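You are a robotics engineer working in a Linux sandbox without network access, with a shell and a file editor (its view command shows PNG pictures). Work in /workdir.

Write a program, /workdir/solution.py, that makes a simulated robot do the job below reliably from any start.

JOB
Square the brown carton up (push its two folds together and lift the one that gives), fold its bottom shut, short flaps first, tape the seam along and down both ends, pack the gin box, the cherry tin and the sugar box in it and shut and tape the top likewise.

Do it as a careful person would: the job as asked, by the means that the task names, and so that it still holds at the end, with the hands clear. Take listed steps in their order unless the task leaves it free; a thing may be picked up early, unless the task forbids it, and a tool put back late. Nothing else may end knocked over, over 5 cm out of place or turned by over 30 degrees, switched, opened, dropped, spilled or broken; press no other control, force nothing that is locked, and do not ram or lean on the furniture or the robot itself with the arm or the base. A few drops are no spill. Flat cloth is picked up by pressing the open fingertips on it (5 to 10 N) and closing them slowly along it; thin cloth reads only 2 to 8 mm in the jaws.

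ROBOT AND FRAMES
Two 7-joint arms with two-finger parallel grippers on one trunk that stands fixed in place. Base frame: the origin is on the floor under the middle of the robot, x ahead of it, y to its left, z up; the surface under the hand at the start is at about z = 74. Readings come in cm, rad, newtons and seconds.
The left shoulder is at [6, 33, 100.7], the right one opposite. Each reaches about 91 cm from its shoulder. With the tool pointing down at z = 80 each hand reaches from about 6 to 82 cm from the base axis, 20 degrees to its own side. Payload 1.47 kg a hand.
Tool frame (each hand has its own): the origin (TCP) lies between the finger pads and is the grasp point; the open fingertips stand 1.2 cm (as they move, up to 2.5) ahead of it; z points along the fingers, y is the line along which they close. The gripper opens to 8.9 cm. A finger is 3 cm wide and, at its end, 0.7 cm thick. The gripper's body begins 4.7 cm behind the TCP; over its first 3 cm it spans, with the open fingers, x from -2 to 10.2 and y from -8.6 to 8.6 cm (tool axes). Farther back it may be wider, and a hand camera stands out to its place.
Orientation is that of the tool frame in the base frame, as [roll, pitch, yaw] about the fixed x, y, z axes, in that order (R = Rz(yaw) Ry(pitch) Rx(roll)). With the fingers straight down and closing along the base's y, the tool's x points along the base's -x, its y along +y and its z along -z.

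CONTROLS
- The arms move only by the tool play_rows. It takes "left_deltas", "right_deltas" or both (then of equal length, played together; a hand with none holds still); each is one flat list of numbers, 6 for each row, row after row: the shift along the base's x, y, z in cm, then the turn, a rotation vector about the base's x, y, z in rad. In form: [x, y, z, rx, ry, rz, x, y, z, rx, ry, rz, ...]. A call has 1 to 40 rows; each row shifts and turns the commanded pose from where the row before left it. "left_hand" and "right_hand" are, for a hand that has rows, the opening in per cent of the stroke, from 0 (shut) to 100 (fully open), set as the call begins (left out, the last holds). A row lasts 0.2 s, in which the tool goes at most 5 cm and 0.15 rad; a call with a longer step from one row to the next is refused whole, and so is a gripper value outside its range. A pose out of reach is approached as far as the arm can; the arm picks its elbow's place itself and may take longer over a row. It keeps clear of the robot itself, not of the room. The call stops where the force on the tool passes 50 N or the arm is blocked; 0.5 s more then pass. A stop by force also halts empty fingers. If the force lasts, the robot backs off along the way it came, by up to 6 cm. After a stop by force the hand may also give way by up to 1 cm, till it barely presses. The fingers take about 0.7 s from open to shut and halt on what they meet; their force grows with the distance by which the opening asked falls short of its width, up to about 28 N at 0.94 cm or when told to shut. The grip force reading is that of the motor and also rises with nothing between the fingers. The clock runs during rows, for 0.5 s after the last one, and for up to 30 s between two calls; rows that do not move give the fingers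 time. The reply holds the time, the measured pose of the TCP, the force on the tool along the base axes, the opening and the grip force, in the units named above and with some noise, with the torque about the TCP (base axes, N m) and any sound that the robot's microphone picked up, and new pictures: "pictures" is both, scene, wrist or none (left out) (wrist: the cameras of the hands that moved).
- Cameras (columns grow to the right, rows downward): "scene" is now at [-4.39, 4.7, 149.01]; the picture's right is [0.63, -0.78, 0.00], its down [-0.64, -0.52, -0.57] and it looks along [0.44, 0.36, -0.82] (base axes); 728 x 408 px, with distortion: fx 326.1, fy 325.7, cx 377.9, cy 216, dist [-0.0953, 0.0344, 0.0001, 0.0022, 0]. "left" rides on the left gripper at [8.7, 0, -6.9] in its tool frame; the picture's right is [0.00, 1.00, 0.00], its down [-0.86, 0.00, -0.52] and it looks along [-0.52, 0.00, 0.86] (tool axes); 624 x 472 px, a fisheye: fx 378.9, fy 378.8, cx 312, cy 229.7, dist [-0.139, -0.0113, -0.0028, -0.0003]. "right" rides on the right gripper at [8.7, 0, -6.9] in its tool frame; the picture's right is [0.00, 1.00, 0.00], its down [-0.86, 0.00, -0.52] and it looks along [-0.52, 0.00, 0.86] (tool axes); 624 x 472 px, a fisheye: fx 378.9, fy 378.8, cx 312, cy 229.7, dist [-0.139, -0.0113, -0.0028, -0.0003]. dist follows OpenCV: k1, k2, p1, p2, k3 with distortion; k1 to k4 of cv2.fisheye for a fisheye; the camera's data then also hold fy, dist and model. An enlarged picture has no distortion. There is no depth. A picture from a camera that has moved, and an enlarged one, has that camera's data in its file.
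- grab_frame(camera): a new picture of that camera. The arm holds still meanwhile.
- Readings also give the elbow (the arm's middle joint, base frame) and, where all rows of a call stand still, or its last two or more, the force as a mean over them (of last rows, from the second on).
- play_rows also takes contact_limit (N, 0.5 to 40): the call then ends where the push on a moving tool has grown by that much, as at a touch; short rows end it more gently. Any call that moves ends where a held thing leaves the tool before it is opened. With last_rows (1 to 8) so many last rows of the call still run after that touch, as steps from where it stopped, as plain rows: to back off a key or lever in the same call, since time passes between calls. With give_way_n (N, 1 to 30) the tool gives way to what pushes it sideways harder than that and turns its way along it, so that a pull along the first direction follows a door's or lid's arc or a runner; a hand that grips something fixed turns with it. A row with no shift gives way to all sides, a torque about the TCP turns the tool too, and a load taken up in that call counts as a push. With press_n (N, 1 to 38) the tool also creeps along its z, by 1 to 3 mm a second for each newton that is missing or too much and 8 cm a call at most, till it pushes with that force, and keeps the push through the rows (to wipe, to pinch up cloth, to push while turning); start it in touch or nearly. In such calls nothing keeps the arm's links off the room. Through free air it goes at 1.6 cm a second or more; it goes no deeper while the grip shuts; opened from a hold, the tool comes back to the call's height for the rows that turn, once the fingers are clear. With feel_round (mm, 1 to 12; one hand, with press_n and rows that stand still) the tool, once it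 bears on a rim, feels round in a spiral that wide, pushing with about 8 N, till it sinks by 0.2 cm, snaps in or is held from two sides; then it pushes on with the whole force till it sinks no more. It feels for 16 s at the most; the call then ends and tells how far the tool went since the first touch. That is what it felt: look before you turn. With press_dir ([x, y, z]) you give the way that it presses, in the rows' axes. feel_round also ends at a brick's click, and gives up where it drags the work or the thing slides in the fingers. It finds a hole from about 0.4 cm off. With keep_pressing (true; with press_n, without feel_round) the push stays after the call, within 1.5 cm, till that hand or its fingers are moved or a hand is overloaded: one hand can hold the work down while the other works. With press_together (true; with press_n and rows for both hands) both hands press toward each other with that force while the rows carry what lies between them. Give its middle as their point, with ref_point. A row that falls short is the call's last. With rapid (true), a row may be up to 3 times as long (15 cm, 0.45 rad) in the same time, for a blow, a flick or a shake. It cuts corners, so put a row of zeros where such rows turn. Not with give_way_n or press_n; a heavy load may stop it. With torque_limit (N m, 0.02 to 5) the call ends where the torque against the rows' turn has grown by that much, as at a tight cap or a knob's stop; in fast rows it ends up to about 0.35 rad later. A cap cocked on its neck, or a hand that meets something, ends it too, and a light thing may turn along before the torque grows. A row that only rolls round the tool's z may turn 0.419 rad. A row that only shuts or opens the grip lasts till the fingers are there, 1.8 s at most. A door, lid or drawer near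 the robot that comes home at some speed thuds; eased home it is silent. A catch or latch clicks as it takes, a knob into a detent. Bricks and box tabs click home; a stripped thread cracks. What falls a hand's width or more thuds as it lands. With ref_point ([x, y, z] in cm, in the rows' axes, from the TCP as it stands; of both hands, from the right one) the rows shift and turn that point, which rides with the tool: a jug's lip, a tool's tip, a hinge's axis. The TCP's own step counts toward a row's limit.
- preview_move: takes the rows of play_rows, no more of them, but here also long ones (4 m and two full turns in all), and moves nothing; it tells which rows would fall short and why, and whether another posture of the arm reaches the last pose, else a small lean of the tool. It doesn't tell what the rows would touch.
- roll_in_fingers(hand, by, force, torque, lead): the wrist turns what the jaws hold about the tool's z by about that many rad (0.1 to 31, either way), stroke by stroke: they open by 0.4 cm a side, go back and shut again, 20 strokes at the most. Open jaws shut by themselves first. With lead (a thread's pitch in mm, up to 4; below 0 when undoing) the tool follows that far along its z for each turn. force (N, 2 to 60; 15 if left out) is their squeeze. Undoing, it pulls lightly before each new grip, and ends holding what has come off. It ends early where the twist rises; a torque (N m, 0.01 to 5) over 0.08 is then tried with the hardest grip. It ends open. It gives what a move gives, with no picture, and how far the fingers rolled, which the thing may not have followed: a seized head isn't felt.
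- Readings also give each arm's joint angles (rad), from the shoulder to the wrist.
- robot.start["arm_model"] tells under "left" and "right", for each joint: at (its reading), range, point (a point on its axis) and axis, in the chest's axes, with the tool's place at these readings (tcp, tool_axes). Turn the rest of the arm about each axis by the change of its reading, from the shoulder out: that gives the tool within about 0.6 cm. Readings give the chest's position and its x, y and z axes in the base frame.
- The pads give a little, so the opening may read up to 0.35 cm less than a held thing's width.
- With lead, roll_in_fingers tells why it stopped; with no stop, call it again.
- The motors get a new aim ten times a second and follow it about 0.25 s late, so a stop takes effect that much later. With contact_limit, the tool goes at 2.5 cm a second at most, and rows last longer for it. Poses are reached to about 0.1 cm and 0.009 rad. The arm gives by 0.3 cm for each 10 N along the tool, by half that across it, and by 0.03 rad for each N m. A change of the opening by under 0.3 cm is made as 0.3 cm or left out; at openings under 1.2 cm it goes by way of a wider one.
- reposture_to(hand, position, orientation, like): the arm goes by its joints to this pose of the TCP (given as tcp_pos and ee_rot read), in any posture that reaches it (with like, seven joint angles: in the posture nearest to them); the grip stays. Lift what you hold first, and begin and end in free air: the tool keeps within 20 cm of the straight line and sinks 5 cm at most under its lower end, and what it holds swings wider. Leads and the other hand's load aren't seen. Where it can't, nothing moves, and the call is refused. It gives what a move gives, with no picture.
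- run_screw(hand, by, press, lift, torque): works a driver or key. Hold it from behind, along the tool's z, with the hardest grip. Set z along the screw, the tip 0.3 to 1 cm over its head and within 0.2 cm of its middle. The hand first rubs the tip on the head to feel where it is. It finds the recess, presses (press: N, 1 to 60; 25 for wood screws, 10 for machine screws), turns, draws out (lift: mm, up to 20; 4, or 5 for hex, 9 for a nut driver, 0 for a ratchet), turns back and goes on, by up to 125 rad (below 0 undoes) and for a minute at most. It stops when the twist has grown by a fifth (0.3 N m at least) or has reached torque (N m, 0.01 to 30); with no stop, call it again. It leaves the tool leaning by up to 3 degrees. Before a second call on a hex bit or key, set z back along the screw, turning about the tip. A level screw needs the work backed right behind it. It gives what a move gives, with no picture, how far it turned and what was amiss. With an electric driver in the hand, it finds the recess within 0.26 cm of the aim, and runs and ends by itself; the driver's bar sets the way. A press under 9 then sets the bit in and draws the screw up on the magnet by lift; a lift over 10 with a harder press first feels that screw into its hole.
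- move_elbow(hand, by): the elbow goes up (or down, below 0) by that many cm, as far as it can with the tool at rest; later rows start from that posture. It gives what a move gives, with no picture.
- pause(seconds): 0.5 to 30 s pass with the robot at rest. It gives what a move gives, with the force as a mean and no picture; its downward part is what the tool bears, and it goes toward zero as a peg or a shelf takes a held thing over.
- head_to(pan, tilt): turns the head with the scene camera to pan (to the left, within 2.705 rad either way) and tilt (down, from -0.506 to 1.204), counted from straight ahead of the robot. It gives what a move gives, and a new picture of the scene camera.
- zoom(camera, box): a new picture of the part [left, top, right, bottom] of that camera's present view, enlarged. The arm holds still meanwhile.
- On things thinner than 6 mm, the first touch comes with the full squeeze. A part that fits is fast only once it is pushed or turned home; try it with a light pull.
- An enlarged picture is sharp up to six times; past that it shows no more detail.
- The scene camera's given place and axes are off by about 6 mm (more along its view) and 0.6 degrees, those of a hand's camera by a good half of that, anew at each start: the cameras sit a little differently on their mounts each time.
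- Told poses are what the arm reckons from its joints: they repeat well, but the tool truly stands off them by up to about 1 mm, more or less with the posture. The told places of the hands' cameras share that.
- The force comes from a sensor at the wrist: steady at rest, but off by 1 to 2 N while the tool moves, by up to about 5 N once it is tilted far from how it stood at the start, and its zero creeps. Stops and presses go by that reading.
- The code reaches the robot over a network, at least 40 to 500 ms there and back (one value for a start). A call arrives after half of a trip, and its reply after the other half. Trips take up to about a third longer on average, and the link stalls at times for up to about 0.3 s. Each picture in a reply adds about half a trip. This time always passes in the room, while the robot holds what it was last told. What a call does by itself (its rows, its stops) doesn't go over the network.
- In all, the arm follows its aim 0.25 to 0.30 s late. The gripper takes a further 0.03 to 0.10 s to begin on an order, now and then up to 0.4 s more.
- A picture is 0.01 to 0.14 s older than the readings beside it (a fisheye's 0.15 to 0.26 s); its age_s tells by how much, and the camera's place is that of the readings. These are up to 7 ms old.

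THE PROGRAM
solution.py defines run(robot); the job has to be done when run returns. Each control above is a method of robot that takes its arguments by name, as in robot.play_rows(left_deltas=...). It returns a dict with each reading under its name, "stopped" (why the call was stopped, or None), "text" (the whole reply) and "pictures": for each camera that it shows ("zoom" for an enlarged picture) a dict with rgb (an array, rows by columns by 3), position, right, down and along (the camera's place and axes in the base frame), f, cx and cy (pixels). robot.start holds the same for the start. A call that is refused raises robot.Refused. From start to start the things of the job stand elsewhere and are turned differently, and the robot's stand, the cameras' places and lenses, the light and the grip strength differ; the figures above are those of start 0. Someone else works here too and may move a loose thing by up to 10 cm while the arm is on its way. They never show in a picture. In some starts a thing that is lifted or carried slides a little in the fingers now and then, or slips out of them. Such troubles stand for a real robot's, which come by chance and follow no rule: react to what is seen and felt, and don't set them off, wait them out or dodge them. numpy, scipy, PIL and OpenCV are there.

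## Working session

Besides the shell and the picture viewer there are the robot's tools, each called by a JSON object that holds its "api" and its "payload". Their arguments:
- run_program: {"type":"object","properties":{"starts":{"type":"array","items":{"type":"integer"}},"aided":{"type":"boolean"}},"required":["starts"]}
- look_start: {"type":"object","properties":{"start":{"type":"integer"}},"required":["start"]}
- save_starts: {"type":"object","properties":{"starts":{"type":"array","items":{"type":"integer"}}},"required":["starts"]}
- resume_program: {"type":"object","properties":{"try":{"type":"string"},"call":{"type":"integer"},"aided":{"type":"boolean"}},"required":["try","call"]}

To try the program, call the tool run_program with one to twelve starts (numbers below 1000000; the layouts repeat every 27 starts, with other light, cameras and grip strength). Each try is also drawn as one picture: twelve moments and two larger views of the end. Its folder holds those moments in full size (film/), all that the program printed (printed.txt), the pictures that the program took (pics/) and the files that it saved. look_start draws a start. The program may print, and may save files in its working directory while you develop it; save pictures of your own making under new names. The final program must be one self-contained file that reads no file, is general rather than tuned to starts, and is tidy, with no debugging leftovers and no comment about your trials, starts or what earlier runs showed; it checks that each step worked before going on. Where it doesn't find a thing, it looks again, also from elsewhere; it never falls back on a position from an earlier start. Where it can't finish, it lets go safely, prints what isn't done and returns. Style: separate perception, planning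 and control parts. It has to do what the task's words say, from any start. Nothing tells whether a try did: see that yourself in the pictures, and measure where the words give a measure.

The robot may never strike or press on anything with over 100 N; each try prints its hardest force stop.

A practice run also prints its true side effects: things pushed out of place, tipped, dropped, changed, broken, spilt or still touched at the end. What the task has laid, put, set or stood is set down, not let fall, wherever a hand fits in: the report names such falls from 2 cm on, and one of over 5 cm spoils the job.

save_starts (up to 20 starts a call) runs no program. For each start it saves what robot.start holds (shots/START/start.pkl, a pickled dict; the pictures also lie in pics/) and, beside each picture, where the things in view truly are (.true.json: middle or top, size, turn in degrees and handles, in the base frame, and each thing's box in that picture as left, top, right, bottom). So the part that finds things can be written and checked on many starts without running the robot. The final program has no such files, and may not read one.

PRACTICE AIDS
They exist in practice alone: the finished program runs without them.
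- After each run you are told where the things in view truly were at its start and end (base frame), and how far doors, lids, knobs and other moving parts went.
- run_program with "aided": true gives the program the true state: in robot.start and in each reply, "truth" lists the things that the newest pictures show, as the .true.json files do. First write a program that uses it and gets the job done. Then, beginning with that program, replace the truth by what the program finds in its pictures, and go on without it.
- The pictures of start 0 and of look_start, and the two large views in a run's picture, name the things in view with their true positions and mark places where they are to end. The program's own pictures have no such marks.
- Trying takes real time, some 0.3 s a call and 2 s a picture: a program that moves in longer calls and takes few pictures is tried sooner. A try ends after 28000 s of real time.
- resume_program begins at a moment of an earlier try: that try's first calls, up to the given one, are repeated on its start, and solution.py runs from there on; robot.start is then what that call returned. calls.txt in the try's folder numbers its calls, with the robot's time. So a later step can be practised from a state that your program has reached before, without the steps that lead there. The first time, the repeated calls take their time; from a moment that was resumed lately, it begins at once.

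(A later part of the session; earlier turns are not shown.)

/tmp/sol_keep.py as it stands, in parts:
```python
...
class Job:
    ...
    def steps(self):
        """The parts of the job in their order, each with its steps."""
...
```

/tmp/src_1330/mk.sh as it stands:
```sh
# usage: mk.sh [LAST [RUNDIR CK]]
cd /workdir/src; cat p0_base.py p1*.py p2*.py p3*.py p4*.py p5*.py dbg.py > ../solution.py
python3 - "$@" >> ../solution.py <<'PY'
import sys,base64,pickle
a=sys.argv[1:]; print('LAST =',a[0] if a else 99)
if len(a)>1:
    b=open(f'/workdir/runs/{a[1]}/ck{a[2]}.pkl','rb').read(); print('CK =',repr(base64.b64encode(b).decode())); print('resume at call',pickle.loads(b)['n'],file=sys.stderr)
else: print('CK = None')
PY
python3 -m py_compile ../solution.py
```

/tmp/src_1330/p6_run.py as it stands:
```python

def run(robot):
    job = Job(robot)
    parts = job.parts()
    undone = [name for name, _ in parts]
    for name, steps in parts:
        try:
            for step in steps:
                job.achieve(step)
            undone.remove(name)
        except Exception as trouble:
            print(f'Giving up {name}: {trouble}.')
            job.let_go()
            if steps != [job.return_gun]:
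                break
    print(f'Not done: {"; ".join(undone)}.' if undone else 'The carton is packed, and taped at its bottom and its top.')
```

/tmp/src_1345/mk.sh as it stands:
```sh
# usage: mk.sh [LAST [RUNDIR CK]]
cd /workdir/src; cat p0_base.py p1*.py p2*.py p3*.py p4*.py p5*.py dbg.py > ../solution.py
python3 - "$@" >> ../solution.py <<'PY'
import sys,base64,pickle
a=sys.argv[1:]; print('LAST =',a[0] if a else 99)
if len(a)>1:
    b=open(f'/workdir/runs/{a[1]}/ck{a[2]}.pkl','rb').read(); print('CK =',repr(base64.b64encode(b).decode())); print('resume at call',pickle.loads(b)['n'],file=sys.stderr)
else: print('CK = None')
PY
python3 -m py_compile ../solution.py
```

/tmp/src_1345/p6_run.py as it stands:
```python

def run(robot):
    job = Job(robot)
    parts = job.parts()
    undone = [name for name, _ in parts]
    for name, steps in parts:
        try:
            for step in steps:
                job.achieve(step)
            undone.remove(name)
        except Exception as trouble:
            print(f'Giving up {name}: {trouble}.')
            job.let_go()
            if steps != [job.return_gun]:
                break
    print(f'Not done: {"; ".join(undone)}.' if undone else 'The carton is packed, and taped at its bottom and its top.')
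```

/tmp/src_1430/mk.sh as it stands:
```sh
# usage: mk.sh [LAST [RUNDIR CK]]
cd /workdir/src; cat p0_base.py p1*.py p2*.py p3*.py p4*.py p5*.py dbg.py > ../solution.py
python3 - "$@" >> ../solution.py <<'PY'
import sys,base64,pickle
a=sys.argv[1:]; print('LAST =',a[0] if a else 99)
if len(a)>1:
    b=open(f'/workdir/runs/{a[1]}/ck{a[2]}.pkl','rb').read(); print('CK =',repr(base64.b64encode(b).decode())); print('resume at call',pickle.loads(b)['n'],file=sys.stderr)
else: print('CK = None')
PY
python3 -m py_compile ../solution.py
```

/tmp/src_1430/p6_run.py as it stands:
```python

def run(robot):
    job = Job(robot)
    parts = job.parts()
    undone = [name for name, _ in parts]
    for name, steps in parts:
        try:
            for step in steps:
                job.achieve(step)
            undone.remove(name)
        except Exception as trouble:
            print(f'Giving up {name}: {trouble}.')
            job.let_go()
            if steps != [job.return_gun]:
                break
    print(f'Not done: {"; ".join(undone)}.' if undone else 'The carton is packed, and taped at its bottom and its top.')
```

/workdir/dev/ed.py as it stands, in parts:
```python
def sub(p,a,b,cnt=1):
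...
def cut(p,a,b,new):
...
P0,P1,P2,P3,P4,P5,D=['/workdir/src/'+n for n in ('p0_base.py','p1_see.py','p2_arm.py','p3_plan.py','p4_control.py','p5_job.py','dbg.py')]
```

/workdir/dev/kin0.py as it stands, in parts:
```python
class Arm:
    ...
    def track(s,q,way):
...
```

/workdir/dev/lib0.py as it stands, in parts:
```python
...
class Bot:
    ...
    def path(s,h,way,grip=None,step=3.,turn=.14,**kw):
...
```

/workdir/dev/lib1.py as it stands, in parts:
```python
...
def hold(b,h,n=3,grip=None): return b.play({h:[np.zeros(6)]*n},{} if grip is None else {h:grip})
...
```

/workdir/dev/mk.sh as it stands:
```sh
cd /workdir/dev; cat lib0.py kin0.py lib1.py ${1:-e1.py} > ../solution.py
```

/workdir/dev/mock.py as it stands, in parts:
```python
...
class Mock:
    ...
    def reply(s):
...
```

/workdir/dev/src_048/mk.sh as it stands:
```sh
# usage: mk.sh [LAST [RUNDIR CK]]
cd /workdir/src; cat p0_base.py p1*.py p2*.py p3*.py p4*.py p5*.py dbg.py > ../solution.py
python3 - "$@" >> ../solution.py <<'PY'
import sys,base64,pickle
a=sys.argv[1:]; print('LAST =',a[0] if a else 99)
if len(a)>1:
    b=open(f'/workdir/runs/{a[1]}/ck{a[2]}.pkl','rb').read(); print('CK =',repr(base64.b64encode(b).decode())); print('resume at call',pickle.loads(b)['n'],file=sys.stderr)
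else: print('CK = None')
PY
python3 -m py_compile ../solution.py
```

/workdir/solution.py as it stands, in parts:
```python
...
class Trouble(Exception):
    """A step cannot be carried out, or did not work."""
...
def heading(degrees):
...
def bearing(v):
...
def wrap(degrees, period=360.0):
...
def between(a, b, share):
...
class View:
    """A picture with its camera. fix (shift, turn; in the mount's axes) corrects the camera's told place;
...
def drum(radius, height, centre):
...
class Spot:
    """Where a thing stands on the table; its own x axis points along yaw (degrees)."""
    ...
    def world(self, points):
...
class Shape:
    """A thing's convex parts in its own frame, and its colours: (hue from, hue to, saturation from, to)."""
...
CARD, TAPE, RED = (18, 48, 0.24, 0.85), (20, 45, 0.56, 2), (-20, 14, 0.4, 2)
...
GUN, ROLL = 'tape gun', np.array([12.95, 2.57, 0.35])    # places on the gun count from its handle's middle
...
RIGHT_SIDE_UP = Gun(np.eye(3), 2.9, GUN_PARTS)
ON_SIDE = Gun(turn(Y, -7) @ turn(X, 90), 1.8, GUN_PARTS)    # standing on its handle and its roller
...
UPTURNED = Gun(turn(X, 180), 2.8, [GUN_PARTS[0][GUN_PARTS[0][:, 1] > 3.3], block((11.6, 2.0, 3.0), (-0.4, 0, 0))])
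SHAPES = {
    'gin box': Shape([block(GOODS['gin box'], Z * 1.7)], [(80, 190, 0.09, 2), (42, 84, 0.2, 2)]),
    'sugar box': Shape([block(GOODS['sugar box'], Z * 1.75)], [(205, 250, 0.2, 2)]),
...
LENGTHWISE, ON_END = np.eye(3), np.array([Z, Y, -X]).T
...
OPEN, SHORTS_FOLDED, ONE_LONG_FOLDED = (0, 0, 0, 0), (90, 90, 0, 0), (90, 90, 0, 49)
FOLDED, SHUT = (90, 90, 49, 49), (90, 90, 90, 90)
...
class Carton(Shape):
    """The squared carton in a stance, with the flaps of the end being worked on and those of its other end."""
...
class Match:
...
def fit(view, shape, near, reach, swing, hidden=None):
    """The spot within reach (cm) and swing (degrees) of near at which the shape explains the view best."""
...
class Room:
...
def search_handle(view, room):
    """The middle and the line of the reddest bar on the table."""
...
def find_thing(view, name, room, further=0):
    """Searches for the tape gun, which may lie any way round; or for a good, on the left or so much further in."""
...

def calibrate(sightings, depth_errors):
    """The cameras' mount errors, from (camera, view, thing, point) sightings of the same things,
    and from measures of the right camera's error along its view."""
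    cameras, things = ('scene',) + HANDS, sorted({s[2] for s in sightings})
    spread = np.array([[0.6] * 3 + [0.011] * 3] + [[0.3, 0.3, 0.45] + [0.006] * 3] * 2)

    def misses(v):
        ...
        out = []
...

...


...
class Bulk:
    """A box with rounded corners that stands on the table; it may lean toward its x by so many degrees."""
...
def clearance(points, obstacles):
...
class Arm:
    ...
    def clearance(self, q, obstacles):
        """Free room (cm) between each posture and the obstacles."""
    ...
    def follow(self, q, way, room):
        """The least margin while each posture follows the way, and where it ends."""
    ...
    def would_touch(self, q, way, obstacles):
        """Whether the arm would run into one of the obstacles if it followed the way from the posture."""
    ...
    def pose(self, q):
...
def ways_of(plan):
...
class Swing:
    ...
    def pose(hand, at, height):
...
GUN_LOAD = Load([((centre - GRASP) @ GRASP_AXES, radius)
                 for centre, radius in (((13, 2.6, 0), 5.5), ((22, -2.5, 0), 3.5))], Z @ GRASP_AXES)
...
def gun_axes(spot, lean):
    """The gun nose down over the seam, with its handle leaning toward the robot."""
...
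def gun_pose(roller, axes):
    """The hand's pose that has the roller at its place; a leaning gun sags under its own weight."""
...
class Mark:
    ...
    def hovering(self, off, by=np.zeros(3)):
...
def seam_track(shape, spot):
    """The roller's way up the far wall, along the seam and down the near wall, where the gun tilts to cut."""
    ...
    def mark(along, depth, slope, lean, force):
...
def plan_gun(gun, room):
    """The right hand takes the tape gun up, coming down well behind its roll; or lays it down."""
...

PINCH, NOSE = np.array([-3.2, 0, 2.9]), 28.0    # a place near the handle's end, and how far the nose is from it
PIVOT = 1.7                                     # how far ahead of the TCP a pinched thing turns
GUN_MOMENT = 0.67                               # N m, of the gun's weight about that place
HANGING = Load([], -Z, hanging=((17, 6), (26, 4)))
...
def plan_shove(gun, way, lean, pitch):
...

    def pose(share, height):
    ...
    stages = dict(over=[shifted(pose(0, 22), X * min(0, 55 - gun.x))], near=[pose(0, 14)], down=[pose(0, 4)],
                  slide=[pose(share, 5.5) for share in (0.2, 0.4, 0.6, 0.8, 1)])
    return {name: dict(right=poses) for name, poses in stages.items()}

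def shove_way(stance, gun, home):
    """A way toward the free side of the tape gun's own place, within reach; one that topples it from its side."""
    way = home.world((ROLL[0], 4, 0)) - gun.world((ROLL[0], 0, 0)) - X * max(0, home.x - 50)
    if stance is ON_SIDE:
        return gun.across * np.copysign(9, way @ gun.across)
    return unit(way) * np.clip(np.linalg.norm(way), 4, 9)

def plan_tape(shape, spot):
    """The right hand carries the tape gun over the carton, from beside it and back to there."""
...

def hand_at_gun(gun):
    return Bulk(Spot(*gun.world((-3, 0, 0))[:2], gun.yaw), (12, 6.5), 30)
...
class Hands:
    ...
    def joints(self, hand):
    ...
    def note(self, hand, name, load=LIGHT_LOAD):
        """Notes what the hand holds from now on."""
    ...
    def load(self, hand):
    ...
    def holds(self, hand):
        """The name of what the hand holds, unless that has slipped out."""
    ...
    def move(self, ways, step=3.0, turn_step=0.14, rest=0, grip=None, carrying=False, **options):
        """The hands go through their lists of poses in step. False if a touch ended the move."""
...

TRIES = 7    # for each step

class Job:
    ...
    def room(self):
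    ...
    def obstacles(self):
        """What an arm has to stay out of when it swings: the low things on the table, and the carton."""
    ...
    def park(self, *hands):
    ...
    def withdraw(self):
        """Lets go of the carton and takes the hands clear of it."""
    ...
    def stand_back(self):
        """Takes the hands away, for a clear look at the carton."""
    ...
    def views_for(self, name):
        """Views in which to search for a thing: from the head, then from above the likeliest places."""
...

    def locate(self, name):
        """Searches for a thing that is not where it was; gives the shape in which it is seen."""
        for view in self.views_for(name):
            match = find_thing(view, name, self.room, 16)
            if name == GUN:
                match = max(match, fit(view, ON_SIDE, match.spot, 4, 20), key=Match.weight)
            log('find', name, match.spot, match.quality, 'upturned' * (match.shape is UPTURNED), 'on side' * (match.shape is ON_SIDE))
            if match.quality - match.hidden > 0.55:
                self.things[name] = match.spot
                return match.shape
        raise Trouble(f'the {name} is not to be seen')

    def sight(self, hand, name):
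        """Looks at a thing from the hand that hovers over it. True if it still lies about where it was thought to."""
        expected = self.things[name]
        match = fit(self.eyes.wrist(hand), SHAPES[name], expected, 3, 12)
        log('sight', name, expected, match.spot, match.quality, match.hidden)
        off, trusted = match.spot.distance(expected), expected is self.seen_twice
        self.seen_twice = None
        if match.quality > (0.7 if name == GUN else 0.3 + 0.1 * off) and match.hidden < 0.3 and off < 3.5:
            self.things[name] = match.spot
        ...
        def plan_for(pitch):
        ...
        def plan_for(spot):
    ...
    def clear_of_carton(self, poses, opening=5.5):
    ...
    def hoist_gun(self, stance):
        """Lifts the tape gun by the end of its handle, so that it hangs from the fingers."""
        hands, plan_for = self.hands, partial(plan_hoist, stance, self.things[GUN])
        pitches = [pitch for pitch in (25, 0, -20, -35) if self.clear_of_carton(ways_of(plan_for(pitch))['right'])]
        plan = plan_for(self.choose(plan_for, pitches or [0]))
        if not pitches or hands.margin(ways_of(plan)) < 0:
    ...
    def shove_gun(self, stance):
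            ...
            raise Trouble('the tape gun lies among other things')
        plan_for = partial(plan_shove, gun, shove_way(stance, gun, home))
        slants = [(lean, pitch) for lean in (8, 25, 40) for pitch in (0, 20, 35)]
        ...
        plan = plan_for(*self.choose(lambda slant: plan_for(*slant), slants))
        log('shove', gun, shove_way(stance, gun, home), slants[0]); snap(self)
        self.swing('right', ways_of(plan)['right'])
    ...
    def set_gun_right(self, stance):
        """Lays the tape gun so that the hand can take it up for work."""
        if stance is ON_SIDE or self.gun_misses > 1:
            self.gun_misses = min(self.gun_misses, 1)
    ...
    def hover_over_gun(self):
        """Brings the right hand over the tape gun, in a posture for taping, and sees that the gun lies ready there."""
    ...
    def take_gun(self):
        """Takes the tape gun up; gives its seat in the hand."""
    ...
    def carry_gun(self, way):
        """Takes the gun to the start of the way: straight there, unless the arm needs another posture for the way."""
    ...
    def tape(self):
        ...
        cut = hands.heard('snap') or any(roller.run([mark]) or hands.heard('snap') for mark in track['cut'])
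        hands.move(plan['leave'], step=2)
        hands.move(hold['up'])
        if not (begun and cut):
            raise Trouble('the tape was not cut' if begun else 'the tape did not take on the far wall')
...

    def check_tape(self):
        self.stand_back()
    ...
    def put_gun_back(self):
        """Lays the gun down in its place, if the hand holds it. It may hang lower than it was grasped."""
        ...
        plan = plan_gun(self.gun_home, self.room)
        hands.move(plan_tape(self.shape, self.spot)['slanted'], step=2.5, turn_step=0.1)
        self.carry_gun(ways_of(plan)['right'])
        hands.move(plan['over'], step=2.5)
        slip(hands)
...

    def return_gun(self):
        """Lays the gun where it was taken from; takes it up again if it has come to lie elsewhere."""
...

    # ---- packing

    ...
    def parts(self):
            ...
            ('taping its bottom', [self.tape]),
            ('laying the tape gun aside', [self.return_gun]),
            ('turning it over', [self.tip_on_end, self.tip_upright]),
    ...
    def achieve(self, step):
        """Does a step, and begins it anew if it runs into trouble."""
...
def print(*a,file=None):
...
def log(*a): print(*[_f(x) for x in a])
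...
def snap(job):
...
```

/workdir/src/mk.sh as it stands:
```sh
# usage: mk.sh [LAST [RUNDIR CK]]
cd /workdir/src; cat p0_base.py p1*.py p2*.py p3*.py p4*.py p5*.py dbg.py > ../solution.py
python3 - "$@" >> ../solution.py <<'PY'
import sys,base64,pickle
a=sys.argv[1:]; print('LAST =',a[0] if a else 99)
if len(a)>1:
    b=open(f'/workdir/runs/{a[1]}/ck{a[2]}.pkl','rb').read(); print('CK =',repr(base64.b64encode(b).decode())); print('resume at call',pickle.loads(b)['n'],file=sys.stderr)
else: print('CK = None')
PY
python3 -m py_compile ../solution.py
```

```bash
cd /workdir; cp -r src /tmp/src_1535; cat > /tmp/e1.py <<'EOF'
exec(open('/workdir/dev/ed.py').read())
# ---- A: leaving the carton
cut(P3,"def plan_tape(shape, spot):","def hand_at_gun",'''# Ways for the gun to leave the carton: how far it goes back over the seam before it turns aside, and at what lean.
EXITS = (12, 50), (25, 50), (0, 62), (0, 39)


def plan_tape(shape, spot, way_out=EXITS[0]):
    """The right hand carries the tape gun over the carton, from beside it and back to there."""
    track, (back, lean) = seam_track(shape, spot), way_out
    first, last = track['far_wall'][0], track['cut'][2]
    beside = first.point - first.normal * 3 - spot.across * 15 + Z * 12
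    slanted = gun_pose(beside, track['near_wall'][0].axes)
    over_seam = gun_pose(last.point + spot.along * (back - 3.6) + Z * 11.5, gun_axes(spot, lean))
    main_marks = track['start'][0], *track['seam'][::3], track['near_wall'][-1], last
    stages = dict(slanted=[slanted], upright=[gun_pose(beside, first.axes)],
                  above=[first.hovering(2, Z * 8)], enter=[first.hovering(1.5, Z * 4), first.hovering(1.0)],
                  tape=[mark.hovering(0) for mark in main_marks],
                  leave=[last.hovering(2.5), last.hovering(2.5, Z * 11), over_seam, slanted])
    return {name: dict(right=way) for name, way in stages.items()}


def best_way(arm, pose, now, ways, then, room):
    """That one of the ways which leaves the arm room, and a plain posture, for going on along the way then."""
    def worth(way):
        margin, last = arm.follow(now[None], [pose] + way + then, room)
        log('exit', margin, last)
        return min(margin[0], 3) - 4 * max(abs(last[0, 2]), 0.6)
    return max(ways, key=worth)


''')
sub(P5,"""        hands.move(plan['leave'], step=2)
        hands.move(hold['up'])
""","""        self.leave_seam()
        hands.move(hold['up'])
""")
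sub(P5,"""    def check_tape(self):""","""    def leave_seam(self):
        \"\"\"Takes the gun off the carton, by a way that does not wind the arm up.\"\"\"
        hands = self.hands
        ways = [plan_tape(self.shape, self.spot, way_out)['leave']['right'] for way_out in EXITS]
        home = ways_of(plan_gun(self.gun_home, self.room))['right']
        way = best_way(hands.arms['right'], hands.aim['right'], hands.joints('right'), ways, home, self.room)
        hands.move(dict(right=way), step=2, turn_step=0.1)
        log('left', hands.joints('right'))

    def check_tape(self):""")
# ---- B
sub(P5,"""        hands.move(plan_tape(self.shape, self.spot)['slanted'], step=2.5, turn_step=0.1)
        self.carry_gun(ways_of(plan)['right'])
""","""        way = ways_of(plan)['right']
        if hands.arms['right'].would_touch(hands.joints('right'), [hands.aim['right'], way[0]], self.obstacles()[1:]):
            hands.move(plan_tape(self.shape, self.spot)['slanted'], step=2.5, turn_step=0.1)
        self.carry_gun(way)
""")
cut(P5,"    def return_gun(self):","    # ---- packing",'''    def return_gun(self, near=3.5, aligned=20):
        """Lays the gun where it was taken from; takes it up again unless it lies that near there and aligned."""
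        for _ in range(4):
            laid = self.hands.holds('right') and self.hands.load('right') is GUN_LOAD
            self.put_gun_back()
            if not (laid and self.sight('right', GUN)):
                self.hover_over_gun()
            gun, home = self.things[GUN], self.gun_home
            off = np.linalg.norm(gun.world(ROLL * 0.7) - home.world(ROLL * 0.7))
            if off < near and abs(wrap(gun.yaw - home.yaw)) < aligned:
                return
            self.take_gun()
        raise Trouble('the tape gun is not back in its place')

    def lay_gun_aside(self):
        """Till the gun is needed again, it is enough that it lies out of the way."""
        self.return_gun(near=7, aligned=45)

''')
sub(P5,"('laying the tape gun aside', [self.return_gun]),","('laying the tape gun aside', [self.lay_gun_aside]),")
sub('/workdir/src/p6_run.py',"if steps != [job.return_gun]:","if steps[0] not in (job.lay_gun_aside, job.return_gun):")
sub(P5,"TRIES = 7 ","TRIES = 10")
# locating
cut(P5,"    def locate(self, name):","    def sight(",'''    def locate(self, name):
        """Searches for a thing that is not where it was; gives the shape in which it is seen."""
        glimpses = []
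        for view in self.views_for(name):
            match = find_thing(view, name, self.room, 16)
            if name == GUN:
                match = max(match, fit(view, ON_SIDE, match.spot, 4, 20), key=Match.weight)
                glimpses.append(find_roll(view, self.room, self.spot))
            log('find', name, match.spot, match.quality, 'upturned' * (match.shape is UPTURNED), 'on side' * (match.shape is ON_SIDE))
            if match.quality - match.hidden > 0.55:
                break
        else:
            match = max(glimpses, key=lambda glimpse: glimpse.quality - glimpse.hidden, default=match)
            log('find roll', match.spot, match.quality)
            if match.quality - match.hidden < 0.7:
                raise Trouble(f'the {name} is not to be seen')
        self.things[name] = match.spot
        return match.shape

''')
sub(P1,"""SHAPES = {
""","""ROLL_ALONE = Shape([drum(5.3, 4.8, Z * 3.25)], [TAPE, RED], 1)
SHAPES = {
""")
sub(P1,"""def calibrate(""",'''def find_roll(view, room, carton):
    """Searches for the tape gun by its roll alone; its handle is taken to be out of sight at the carton."""
    match = fit(view, ROLL_ALONE, search_handle(view, room), 8, 0)
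    yaw = bearing(match.spot.foot - carton.foot)
    match.spot = Spot(*(match.spot.foot - heading(yaw) * ROLL[0])[:2], yaw)
    return match


def calibrate(''')
cut(P3,"def shove_way(","# Ways for the gun to leave",'''def shove_way(stance, gun, home, room, obstacles):
    """A way that takes the tape gun clear of the obstacles and toward the free side of its own place, within reach.
    If it stands on its side, one that topples it."""
    line = gun.world([PINCH, ROLL * X, PINCH + X * NOSE])
    target, free_now = home.world((ROLL[0], 4, 0)) - X * max(0, home.x - 50), clearance(line, obstacles)

    def worth(way):
        ends, scrape = line + way, clearance(line + way / 2, obstacles) - min(free_now, 3)
        outside = min(ends[:, 1].min() - home.y + 11, ends[1:, 0].min() - room.front - 3, 72 - ends[:2, 0].max(), 0)
        return min(clearance(ends, obstacles), 9) + 2 * min(scrape, outside) - 0.3 * np.linalg.norm(ends[1] - target)
    if stance is ON_SIDE:
        return max((gun.across * 9, gun.across * -9), key=worth)
    return max((heading(angle) * length for angle in range(0, 360, 20) for length in range(4, 21, 4)), key=worth)


''')
sub(P3,"slide=[pose(share, 5.5) for share in (0.2, 0.4, 0.6, 0.8, 1)])","slide=[pose(share, 5.5) for share in np.linspace(0, 1, 2 + int(np.linalg.norm(way) / 2))[1:]])")
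sub(P5,"plan_for = partial(plan_shove, gun, shove_way(stance, gun, home))","plan_for = partial(plan_shove, gun, shove_way(stance, gun, home, self.room, self.obstacles()[1:]))")
sub(P5,"log('shove', gun, shove_way(stance, gun, home), slants[0])","log('shove', gun, plan_for.args[1], slants[0])")
sub(P5,"""        if stance is ON_SIDE or self.gun_misses > 1:""","""        if stance is ON_SIDE or stance is ROLL_ALONE or self.gun_misses > 1:""")
sub(P5,"""        if stance is ON_SIDE:
            raise Trouble('the tape gun has not toppled')""","""        if stance is ON_SIDE or stance is ROLL_ALONE:
            raise Trouble('the tape gun does not lie flat in the open')""")
sub(P5,"""        pitches = [pitch for pitch in (25, 0, -20, -35) if self.clear_of_carton(ways_of(plan_for(pitch))['right'])]
""","""        pitches = (25, 0, -20, -35) if stance is UPTURNED else (25, 0, -10)    # the camera has to clear the roll
        pitches = [pitch for pitch in pitches if self.clear_of_carton(ways_of(plan_for(pitch))['right'])]
""")
sub(P3,"PINCH, NOSE = np.array([-3.2, 0, 2.9]), 28.0 ","PINCH, NOSE = np.array([-2.6, 0, 2.9]), 27.4 ")
sub(P3,"GUN_MOMENT = 0.67 ","GUN_MOMENT = 0.64 ")
EOF
python3 /tmp/e1.py && sh src/mk.sh 0 && cat > dev/t_roll.py <<'EOF'
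import sys,json,glob,pickle; sys.path.insert(0,'/workdir')
from solution import *
from builtins import print
from PIL import Image
d='runs/079_start77/'; ck=pickle.load(open(d+'ck6.pkl','rb')); r=ck['room']; room=Room(r[0],r[1],Spot(*r[2])); spot=Spot(*ck['spot']); home=Spot(*ck['home'])
sh=Carton(LENGTHWISE,SHUT,OPEN); size=np.abs(sh.points).max(0); ob=[Bulk(spot,size[:2],size[2])]
for f in sorted(glob.glob(d+'pics/*.png'))[-16:]:
    p=json.load(open(f[:-4]+'.json')); p['rgb']=np.array(Image.open(f).convert('RGB')); cam='right' if 'right' in f else 'scene'
    v=View(p,ck['fix'][cam]*(cam=='right'),r[:2]); m=find_roll(v,room,spot); g=find_thing(v,GUN,room)
    print(f[-14:],m.spot.world(X*12.95)[:2],round(m.spot.yaw),'q %.2f h %.2f'%(m.quality,m.hidden),'| gun q %.2f'%g.quality)
for g in ((55,-8.1,-121.7),(63.8,-7.4,-118.4),(68,-6.7,-110),(60,4,-105),(50,-6,0),(55,-27,5),(50,-25,90),(45,-10,170),(66,-30,170)):
    print(g,shove_way(RIGHT_SIDE_UP,Spot(*g),home,room,ob),shove_way(ON_SIDE,Spot(*g),home,room,ob))
EOF
python3 dev/t_roll.py
```

```text
s/272_zoom.png [ 50.96 -20.11] -91 q 0.93 h 0.00 | gun q 0.92
/273_scene.png [ 51.06 -20.16] -90 q 0.91 h 0.00 | gun q 0.90
/285_scene.png [ 59.85 -19.74] -72 q 0.71 h 0.00 | gun q 0.76
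s/290_zoom.png [ 60.44 -19.72] -71 q 0.92 h 0.00 | gun q 0.90
/296_scene.png [ 60.2  -19.56] -71 q 0.64 h 0.00 | gun q 0.53
/300_right.png [ 38.74 -19.13] -116 q 0.00 h 1.00 | gun q 0.00
s/301_zoom.png [ 60.46 -19.69] -71 q 0.92 h 0.00 | gun q 0.90
/302_scene.png [ 60.58 -19.78] -70 q 0.90 h 0.00 | gun q 0.89
/314_scene.png [ 65.93 -19.41] -60 q 0.75 h 0.00 | gun q 0.77
s/319_zoom.png [ 66.42 -19.43] -60 q 0.92 h 0.00 | gun q 0.89
/327_scene.png [64.46 -4.64] -40 q 0.91 h 0.00 | gun q 0.66
/332_right.png [ 38.72 -16.9 ] -118 q 0.00 h 1.00 | gun q 0.00
s/333_zoom.png [64.4  -4.59] -40 q 0.92 h 0.00 | gun q 0.67
/336_right.png [64.18 -4.82] -41 q 0.93 h 0.00 | gun q 0.00
/339_right.png [59.77 -8.47] -60 q 0.25 h 0.00 | gun q 0.34
/340_scene.png [64.52 -4.63] -40 q 0.90 h 0.00 | gun q 0.66
(55, -8.1, -121.7) [16.  0.  0.] [ 7.66 -4.73  0.  ]
(63.8, -7.4, -118.4) [ 7.52 -2.74  0.  ] [ 7.92 -4.28  0.  ]
(68, -6.7, -110) [ 3.06 -2.57  0.  ] [ 8.46 -3.08  0.  ]
(60, 4, -105) [11.28 -4.1   0.  ] [ 8.69 -2.33  0.  ]
(50, -6, 0) [  2.08 -11.82   0.  ] [-0. -9. -0.]
(55, -27, 5) [-4.    6.93  0.  ] [-0.78  8.97  0.  ]
(50, -25, 90) [20.  0.  0.] [ 9. -0. -0.]
(45, -10, 170) [18.79 -6.84  0.  ] [-1.56 -8.86  0.  ]
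(66, -30, 170) [ 2.08 11.82  0.  ] [ 1.56  8.86 -0.  ]
```

```bash
cd /workdir; cat > dev/exp_drop.py <<'EOF'
def EXP(job):
    job.park(); hands=job.hands; rng=np.random.default_rng(int(job.gun_home.x*1000))
    def drop(): hands.move({'right':[hands.aim['right']]},grip=dict(right=5.5),rest=6) if True else 0
    for k in range(3):
        print('== drop',k); job.stand_back()
        try:
            if k==1: job.hover_over_gun(); job.hoist_gun(RIGHT_SIDE_UP)
            else:
                job.take_gun()
                if k==2: hands.move(dict(right=[between(hands.aim['right'],plan_tape(job.shape,job.spot)['slanted']['right'][0],rng.uniform(0.2,0.6))]),step=2.5,turn_step=0.1)
            drop()
        except Trouble as t: print('While dropping',t)
        hands.note('right',None); job.withdraw(); snap(job); print('== rescue',k,hands.reply['time_s'])
        job.achieve(job.return_gun); job.park(); snap(job); print('The gun is back',k,hands.reply['time_s'])
EOF
sh src/mk.sh 5; cat dev/exp_drop.py >> solution.py; python3 -c "import solution"
```

```text
(no output)
```

{"api": "run_program", "payload": {"starts": [18,0,21,22,23,26,5,6,9,14,15,17], "aided": true}}

```text
start 18: the program ran to its end; ended at 585 s after 329 calls; force stops 0; side effects: none; picture: runs/083_start18/film.png
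truly, at the start (base frame, cm): brown carton middle [37.8, 24.4, 74.2], turned -92.0 degrees; gin box middle [58.6, 54.4, 75.7], turned 1.0 degrees; brown carton inside top [33.4, 24.6, 82.3], turned -92.0 degrees; cherry tin middle [39.1, 51.5, 76.0], turned -19.0 degrees; sugar box middle [28.7, 46.4, 75.7], turned 6.0 degrees; brown carton left bottom flap middle [29.3, 28.8, 74.8], turned to 0.0 degrees (shut 90.0, open 0.0); brown carton left wall middle [38.0, 28.4, 74.8], turned to 2.0 degrees (shut 90.0, open 0.0); brown carton left top flap middle [46.7, 28.0, 74.8], turned to 0.0 degrees (shut 90.0, open 0.0); brown carton front bottom flap middle [28.7, 24.8, 74.2], turned to 0.0 degrees (shut 90.0, open 0.0); brown carton back wall middle [37.2, 8.4, 75.1], turned to 178.0 degrees (shut 90.0, open 0.0); brown carton back top flap middle [46.3, 8.0, 75.1], turned to 0.0 degrees (shut 90.0, open 0.0); brown carton back bottom flap middle [28.0, 8.8, 75.1], turned to 0.0 degrees (shut 90.0, open 0.0); brown carton front top flap middle [46.9, 24.0, 74.2], turned to 0.0 degrees (shut 90.0, open 0.0); red tape gun middle [47.4, -10.4, 76.9], turned -19.0 degrees; leaflet middle [75.3, 16.8, 87.3], turned -89.0 degrees
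truly, at the end (base frame, cm): brown carton middle [43.2, 5.9, 87.1], turned -16.0 degrees; gin box middle [58.6, 54.4, 75.7], turned 1.0 degrees; cherry tin middle [39.1, 51.5, 76.0], turned -19.0 degrees; sugar box middle [28.7, 46.4, 75.7], turned 6.0 degrees; brown carton left bottom flap middle [37.7, 15.9, 91.8], turned to 89.9 degrees (shut 90.0, open 0.0); brown carton left wall middle [33.8, 17.1, 87.1], turned to 88.5 degrees (shut 90.0, open 0.0); brown carton back bottom flap middle [47.2, 18.7, 95.0], turned to 47.3 degrees (shut 90.0, open 0.0); red tape gun middle [21.5, -33.0, 80.1], turned -133.0 degrees; brown carton front bottom flap middle [44.0, 8.8, 95.0], turned to 46.7 degrees (shut 90.0, open 0.0); brown carton back wall middle [48.0, 21.6, 87.1], turned to 91.5 degrees (shut 90.0, open 0.0); brown carton left top flap middle [33.8, 17.1, 78.4], turned to 0.0 degrees (shut 90.0, open 0.0); brown carton right bottom flap middle [53.4, 11.6, 91.9], turned to 88.5 degrees (shut 90.0, open 0.0)
truly, parts that move: brown carton left bottom flap turns from 90 (shut) to 0 (open) degrees: 0 at the start, 0 to 152.8 on the way, 89.9 at the end; brown carton left wall turns from 90 (shut) to 0 (open) degrees: 2 at the start, 2 to 135 on the way, 88.5 at the end; brown carton left top flap turns from 90 (shut) to 0 (open) degrees: 0 at the start, 0 to 0 on the way, 0 at the end; brown carton front bottom flap turns from 90 (shut) to 0 (open) degrees: 0 at the start, 0 to 89.6 on the way, 46.7 at the end; brown carton back wall turns from 90 (shut) to 0 (open) degrees: 178 at the start, 45 to 178 on the way, 91.5 at the end; brown carton back top flap turns from 90 (shut) to 0 (open) degrees: 0 at the start, 0 to 1.6 on the way, 1.6 at the end; brown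 carton back bottom flap turns from 90 (shut) to 0 (open) degrees: 0 at the start, 0 to 90.1 on the way, 47.3 at the end; brown carton front top flap turns from 90 (shut) to 0 (open) degrees: 0 at the start, -0.8 to 0.3 on the way, -0.8 at the end

TRUE MOVE 180 red tape gun [ 39.2 -12.3  79.4] [ 39.5 -15.3  76.9] 1.0 0
The gun is back 0 382.7
SOUND 224 heard: thud
The posture was refused right [-0.03 -0.94  0.01  2.18  0.01  1.9  -0.28] [ 1.64  0.12 -0.17  1.87 -0.4   1.33 -1.08]
SOUND short time_s: 435.2
left_tcp_pos: [22.96, 32.06, 116.04]
left_ee_rot: [3.141, 0.0, -0.265]
left_wrist_force: [-0.5, -0.1, -0.8]
left_ft_torque: [0.03, -0.05, 0.01]
left_gripper_width: 2.0
left_g
Beginning a step anew: a move has ended short.
SOUND short time_s: 460.7
left_tcp_pos: [22.96, 32.06, 116.04]
left_ee_rot: [3.141, 0.0, -0.265]
left_wrist_force: [-0.6, -0.2, -1.0]
left_ft_torque: [0.06, -0.07, 0.01]
left_gripper_width: 2.0
left_g
Beginning a step anew: a move has ended short.
TRUE MOVE 273 red tape gun [29.6  5.5 76.8] [30.2  4.3 77. ] -29.0 179
TRUE MOVE 274 red tape gun [30.2  4.3 77. ] [31.2  2.7 76.9] -29.0 179
TRUE MOVE 275 red tape gun [31.2  2.7 76.9] [32.1  1.  76.9] -30.0 179
TRUE MOVE 276 red tape gun [32.1  1.  76.9] [33.  -0.5 76.9] -30.0 179
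TRUE MOVE 277 red tape gun [33.  -0.5 76.9] [33.9 -2.  76.9] -31.0 179
TRUE MOVE 278 red tape gun [33.9 -2.  76.9] [34.9 -3.6 76.9] -31.0 179
TRUE MOVE 279 red tape gun [34.9 -3.6 76.9] [35.8 -5.2 76.9] -32.0 179
TRUE MOVE 280 red tape gun [35.8 -5.2 76.9] [36.7 -6.7 76.9] -33.0 179
TRUE MOVE 281 red tape gun [36.7 -6.7 76.9] [37.6 -8.3 76.9] -33.0 179
TRUE MOVE 282 red tape gun [37.6 -8.3 76.9] [38.5 -9.8 76.9] -34.0 178
TRUE MOVE 283 red tape gun [38.5 -9.8 76.9] [ 39.5 -11.3  76.9] -34.0 179
SOUND 297 the right upper arm leant on something, up to 45 N [0.061, -0.935, -0.002, 2.178, -0.002, 1.901, -0.206] [0.045, -0.939, -0.007, 2.175, -0.021, 1.894, -0.243]
SOUND 298 the right upper arm leant on something, up to 7 N [0.061, -0.935, -0.002, 2.176, -0.002, 1.901, -0.206] [0.042, -0.942, -0.012, 2.182, -0.016, 1.899, -0.237]
SOUND 298 heard: thud
Beginning a step anew: a move did not get to its end: stopped (right hand): the held thing left the tool; the commanded pose is now the measured one.
Beginning a step anew: the tape gun lies among other things.
Beginning a step anew: the right arm has no posture for its next move.
Beginning a step anew: the right arm has no posture for its next move.
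Beginning a step anew: the right arm has no posture for its next move.
Beginning a step anew: the right arm has no posture for its next move.
Beginning a step anew: the right arm has no posture for its next move.
FAILED exp
END after 5 fold_long_flaps call 329 real 820

start 0: the program ran to its end; ended at 761 s after 398 calls; force stops 0; side effects: none; picture: runs/083_start0/film.png
truly, at the start (base frame, cm): brown carton middle [39.5, 23.5, 74.2], turned -70.0 degrees; gin box middle [53.4, 53.3, 75.7], turned -89.0 degrees; brown carton inside top [35.4, 21.9, 82.3], turned -70.0 degrees; cherry tin middle [39.7, 45.9, 76.0], turned -32.0 degrees; sugar box middle [62.4, 52.1, 75.7], turned -66.0 degrees; brown carton back wall middle [45.1, 8.5, 75.1], turned to 178.0 degrees (shut 90.0, open 0.0); brown carton back top flap middle [53.7, 11.7, 75.1], turned to 0.0 degrees (shut 90.0, open 0.0); brown carton back bottom flap middle [36.5, 5.3, 75.1], turned to 0.0 degrees (shut 90.0, open 0.0); brown carton left bottom flap middle [29.9, 24.2, 74.8], turned to 0.0 degrees (shut 90.0, open 0.0); brown carton left wall middle [38.1, 27.2, 74.8], turned to 2.0 degrees (shut 90.0, open 0.0); brown carton front top flap middle [48.1, 26.6, 74.2], turned to 0.0 degrees (shut 90.0, open 0.0); brown carton front bottom flap middle [31.0, 20.3, 74.2], turned to 0.0 degrees (shut 90.0, open 0.0); red tape gun middle [53.2, -12.4, 76.9], turned -11.0 degrees; brown carton left top flap middle [46.3, 30.3, 74.8], turned to 0.0 degrees (shut 90.0, open 0.0)
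truly, at the end (base frame, cm): brown carton middle [49.2, 0.6, 87.1], turned -8.0 degrees; gin box middle [53.4, 53.3, 75.7], turned -89.0 degrees; brown carton inside top [50.4, 8.7, 91.6], turned -8.0 degrees; cherry tin middle [39.7, 45.9, 76.0], turned -32.0 degrees; sugar box middle [62.4, 52.1, 75.7], turned -66.0 degrees; brown carton left bottom flap middle [42.6, 9.7, 91.8], turned to 90.2 degrees (shut 90.0, open 0.0); brown carton left wall middle [38.6, 10.4, 87.1], turned to 87.7 degrees (shut 90.0, open 0.0); brown carton back bottom flap middle [51.7, 13.8, 95.0], turned to 46.9 degrees (shut 90.0, open 0.0); brown carton back wall middle [52.1, 16.7, 87.1], turned to 92.3 degrees (shut 90.0, open 0.0); brown carton front bottom flap middle [49.6, 3.5, 95.0], turned to 46.3 degrees (shut 90.0, open 0.0)
truly, parts that move: brown carton back wall turns from 90 (shut) to 0 (open) degrees: 178 at the start, 45 to 178 on the way, 92.3 at the end; brown carton back top flap turns from 90 (shut) to 0 (open) degrees: 0 at the start, 0 to 1.5 on the way, 1.5 at the end; brown carton back bottom flap turns from 90 (shut) to 0 (open) degrees: 0 at the start, 0 to 90 on the way, 46.9 at the end; brown carton left bottom flap turns from 90 (shut) to 0 (open) degrees: 0 at the start, 0 to 153.4 on the way, 90.2 at the end; brown carton left wall turns from 90 (shut) to 0 (open) degrees: 2 at the start, 2 to 135 on the way, 87.7 at the end; brown carton front top flap turns from 90 (shut) to 0 (open) degrees: 0 at the start, -1.3 to 0.5 on the way, -1.3 at the end; brown carton front bottom flap turns from 90 (shut) to 0 (open) degrees: 0 at the start, -0.3 to 89.2 on the way, 46.3 at the end; brown carton left top flap turns from 90 (shut) to 0 (open) degrees: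 0 at the start, 0 to 0 on the way, 0 at the end
SOUND 127 heard: thud
Beginning a step anew: something is in the way of a hand.
Beginning a step anew: something is in the way of a hand.
TRUE MOVE 175 red tape gun [ 49.1 -16.1  76.8] [ 50.3 -16.   76.9] 28.0 180
TRUE MOVE 176 red tape gun [ 50.3 -16.   76.9] [ 51.9 -16.   76.9] 28.0 180
TRUE MOVE 177 red tape gun [ 51.9 -16.   76.9] [ 53.5 -16.   76.9] 28.0 180
TRUE MOVE 178 red tape gun [ 53.5 -16.   76.9] [ 55.1 -16.1  76.9] 28.0 180
TRUE MOVE 179 red tape gun [ 55.1 -16.1  76.9] [ 56.7 -16.   76.9] 28.0 180
Beginning a step anew: something is in the way of a hand.
TRUE MOVE 208 red tape gun [ 56.6 -16.   76.8] [ 55.1 -17.1  76.9] 28.0 180
TRUE MOVE 209 red tape gun [ 55.1 -17.1  76.9] [ 53.6 -18.2  76.9] 25.0 180
Beginning a step anew: something is in the way of a hand.
TRUE MOVE 237 red tape gun [ 53.6 -18.1  76.9] [ 54.  -17.1  76.9] 25.0 180
TRUE MOVE 238 red tape gun [ 54.  -17.1  76.9] [ 54.7 -15.9  76.9] 25.0 180
TRUE MOVE 239 red tape gun [ 54.7 -15.9  76.9] [ 55.3 -14.7  76.9] 25.0 180
The gun is back 0 566.0
SOUND 292 heard: thud
The gun is back 1 674.8
SOUND 352 heard: thud
The gun has to swing [-0.04 -0.62  0.93  2.52 -0.36  0.87  1.57]
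The gun is back 2 760.5
END after 5 fold_long_flaps call 398 real 1003

start 21: the program ran to its end; ended at 824 s after 445 calls; force stops 0; side effects: none; picture: runs/083_start21/film.png
truly, at the start (base frame, cm): brown carton middle [40.7, 19.7, 74.2], turned -98.0 degrees; gin box middle [62.6, 33.8, 75.7], turned -96.0 degrees; brown carton inside top [36.3, 20.3, 82.3], turned -98.0 degrees; cherry tin middle [50.6, 44.9, 76.0], turned -48.0 degrees; sugar box middle [39.5, 46.9, 75.7], turned -95.0 degrees; brown carton back top flap middle [47.6, 2.7, 75.1], turned to 0.0 degrees (shut 90.0, open 0.0); brown carton back wall middle [38.6, 3.9, 75.1], turned to 178.0 degrees (shut 90.0, open 0.0); red tape gun middle [52.9, -17.4, 76.9], turned 14.0 degrees; brown carton back bottom flap middle [29.5, 5.1, 75.1], turned to 0.0 degrees (shut 90.0, open 0.0); brown carton left wall middle [41.2, 23.7, 74.8], turned to 2.0 degrees (shut 90.0, open 0.0); brown carton front top flap middle [49.8, 18.5, 74.2], turned to 0.0 degrees (shut 90.0, open 0.0); brown carton left bottom flap middle [32.6, 24.9, 74.8], turned to 0.0 degrees (shut 90.0, open 0.0); brown carton left top flap middle [49.9, 22.5, 74.8], turned to 0.0 degrees (shut 90.0, open 0.0); brown carton front bottom flap middle [31.7, 20.9, 74.2], turned to 0.0 degrees (shut 90.0, open 0.0); leaflet middle [79.8, 17.4, 87.3], turned -87.0 degrees
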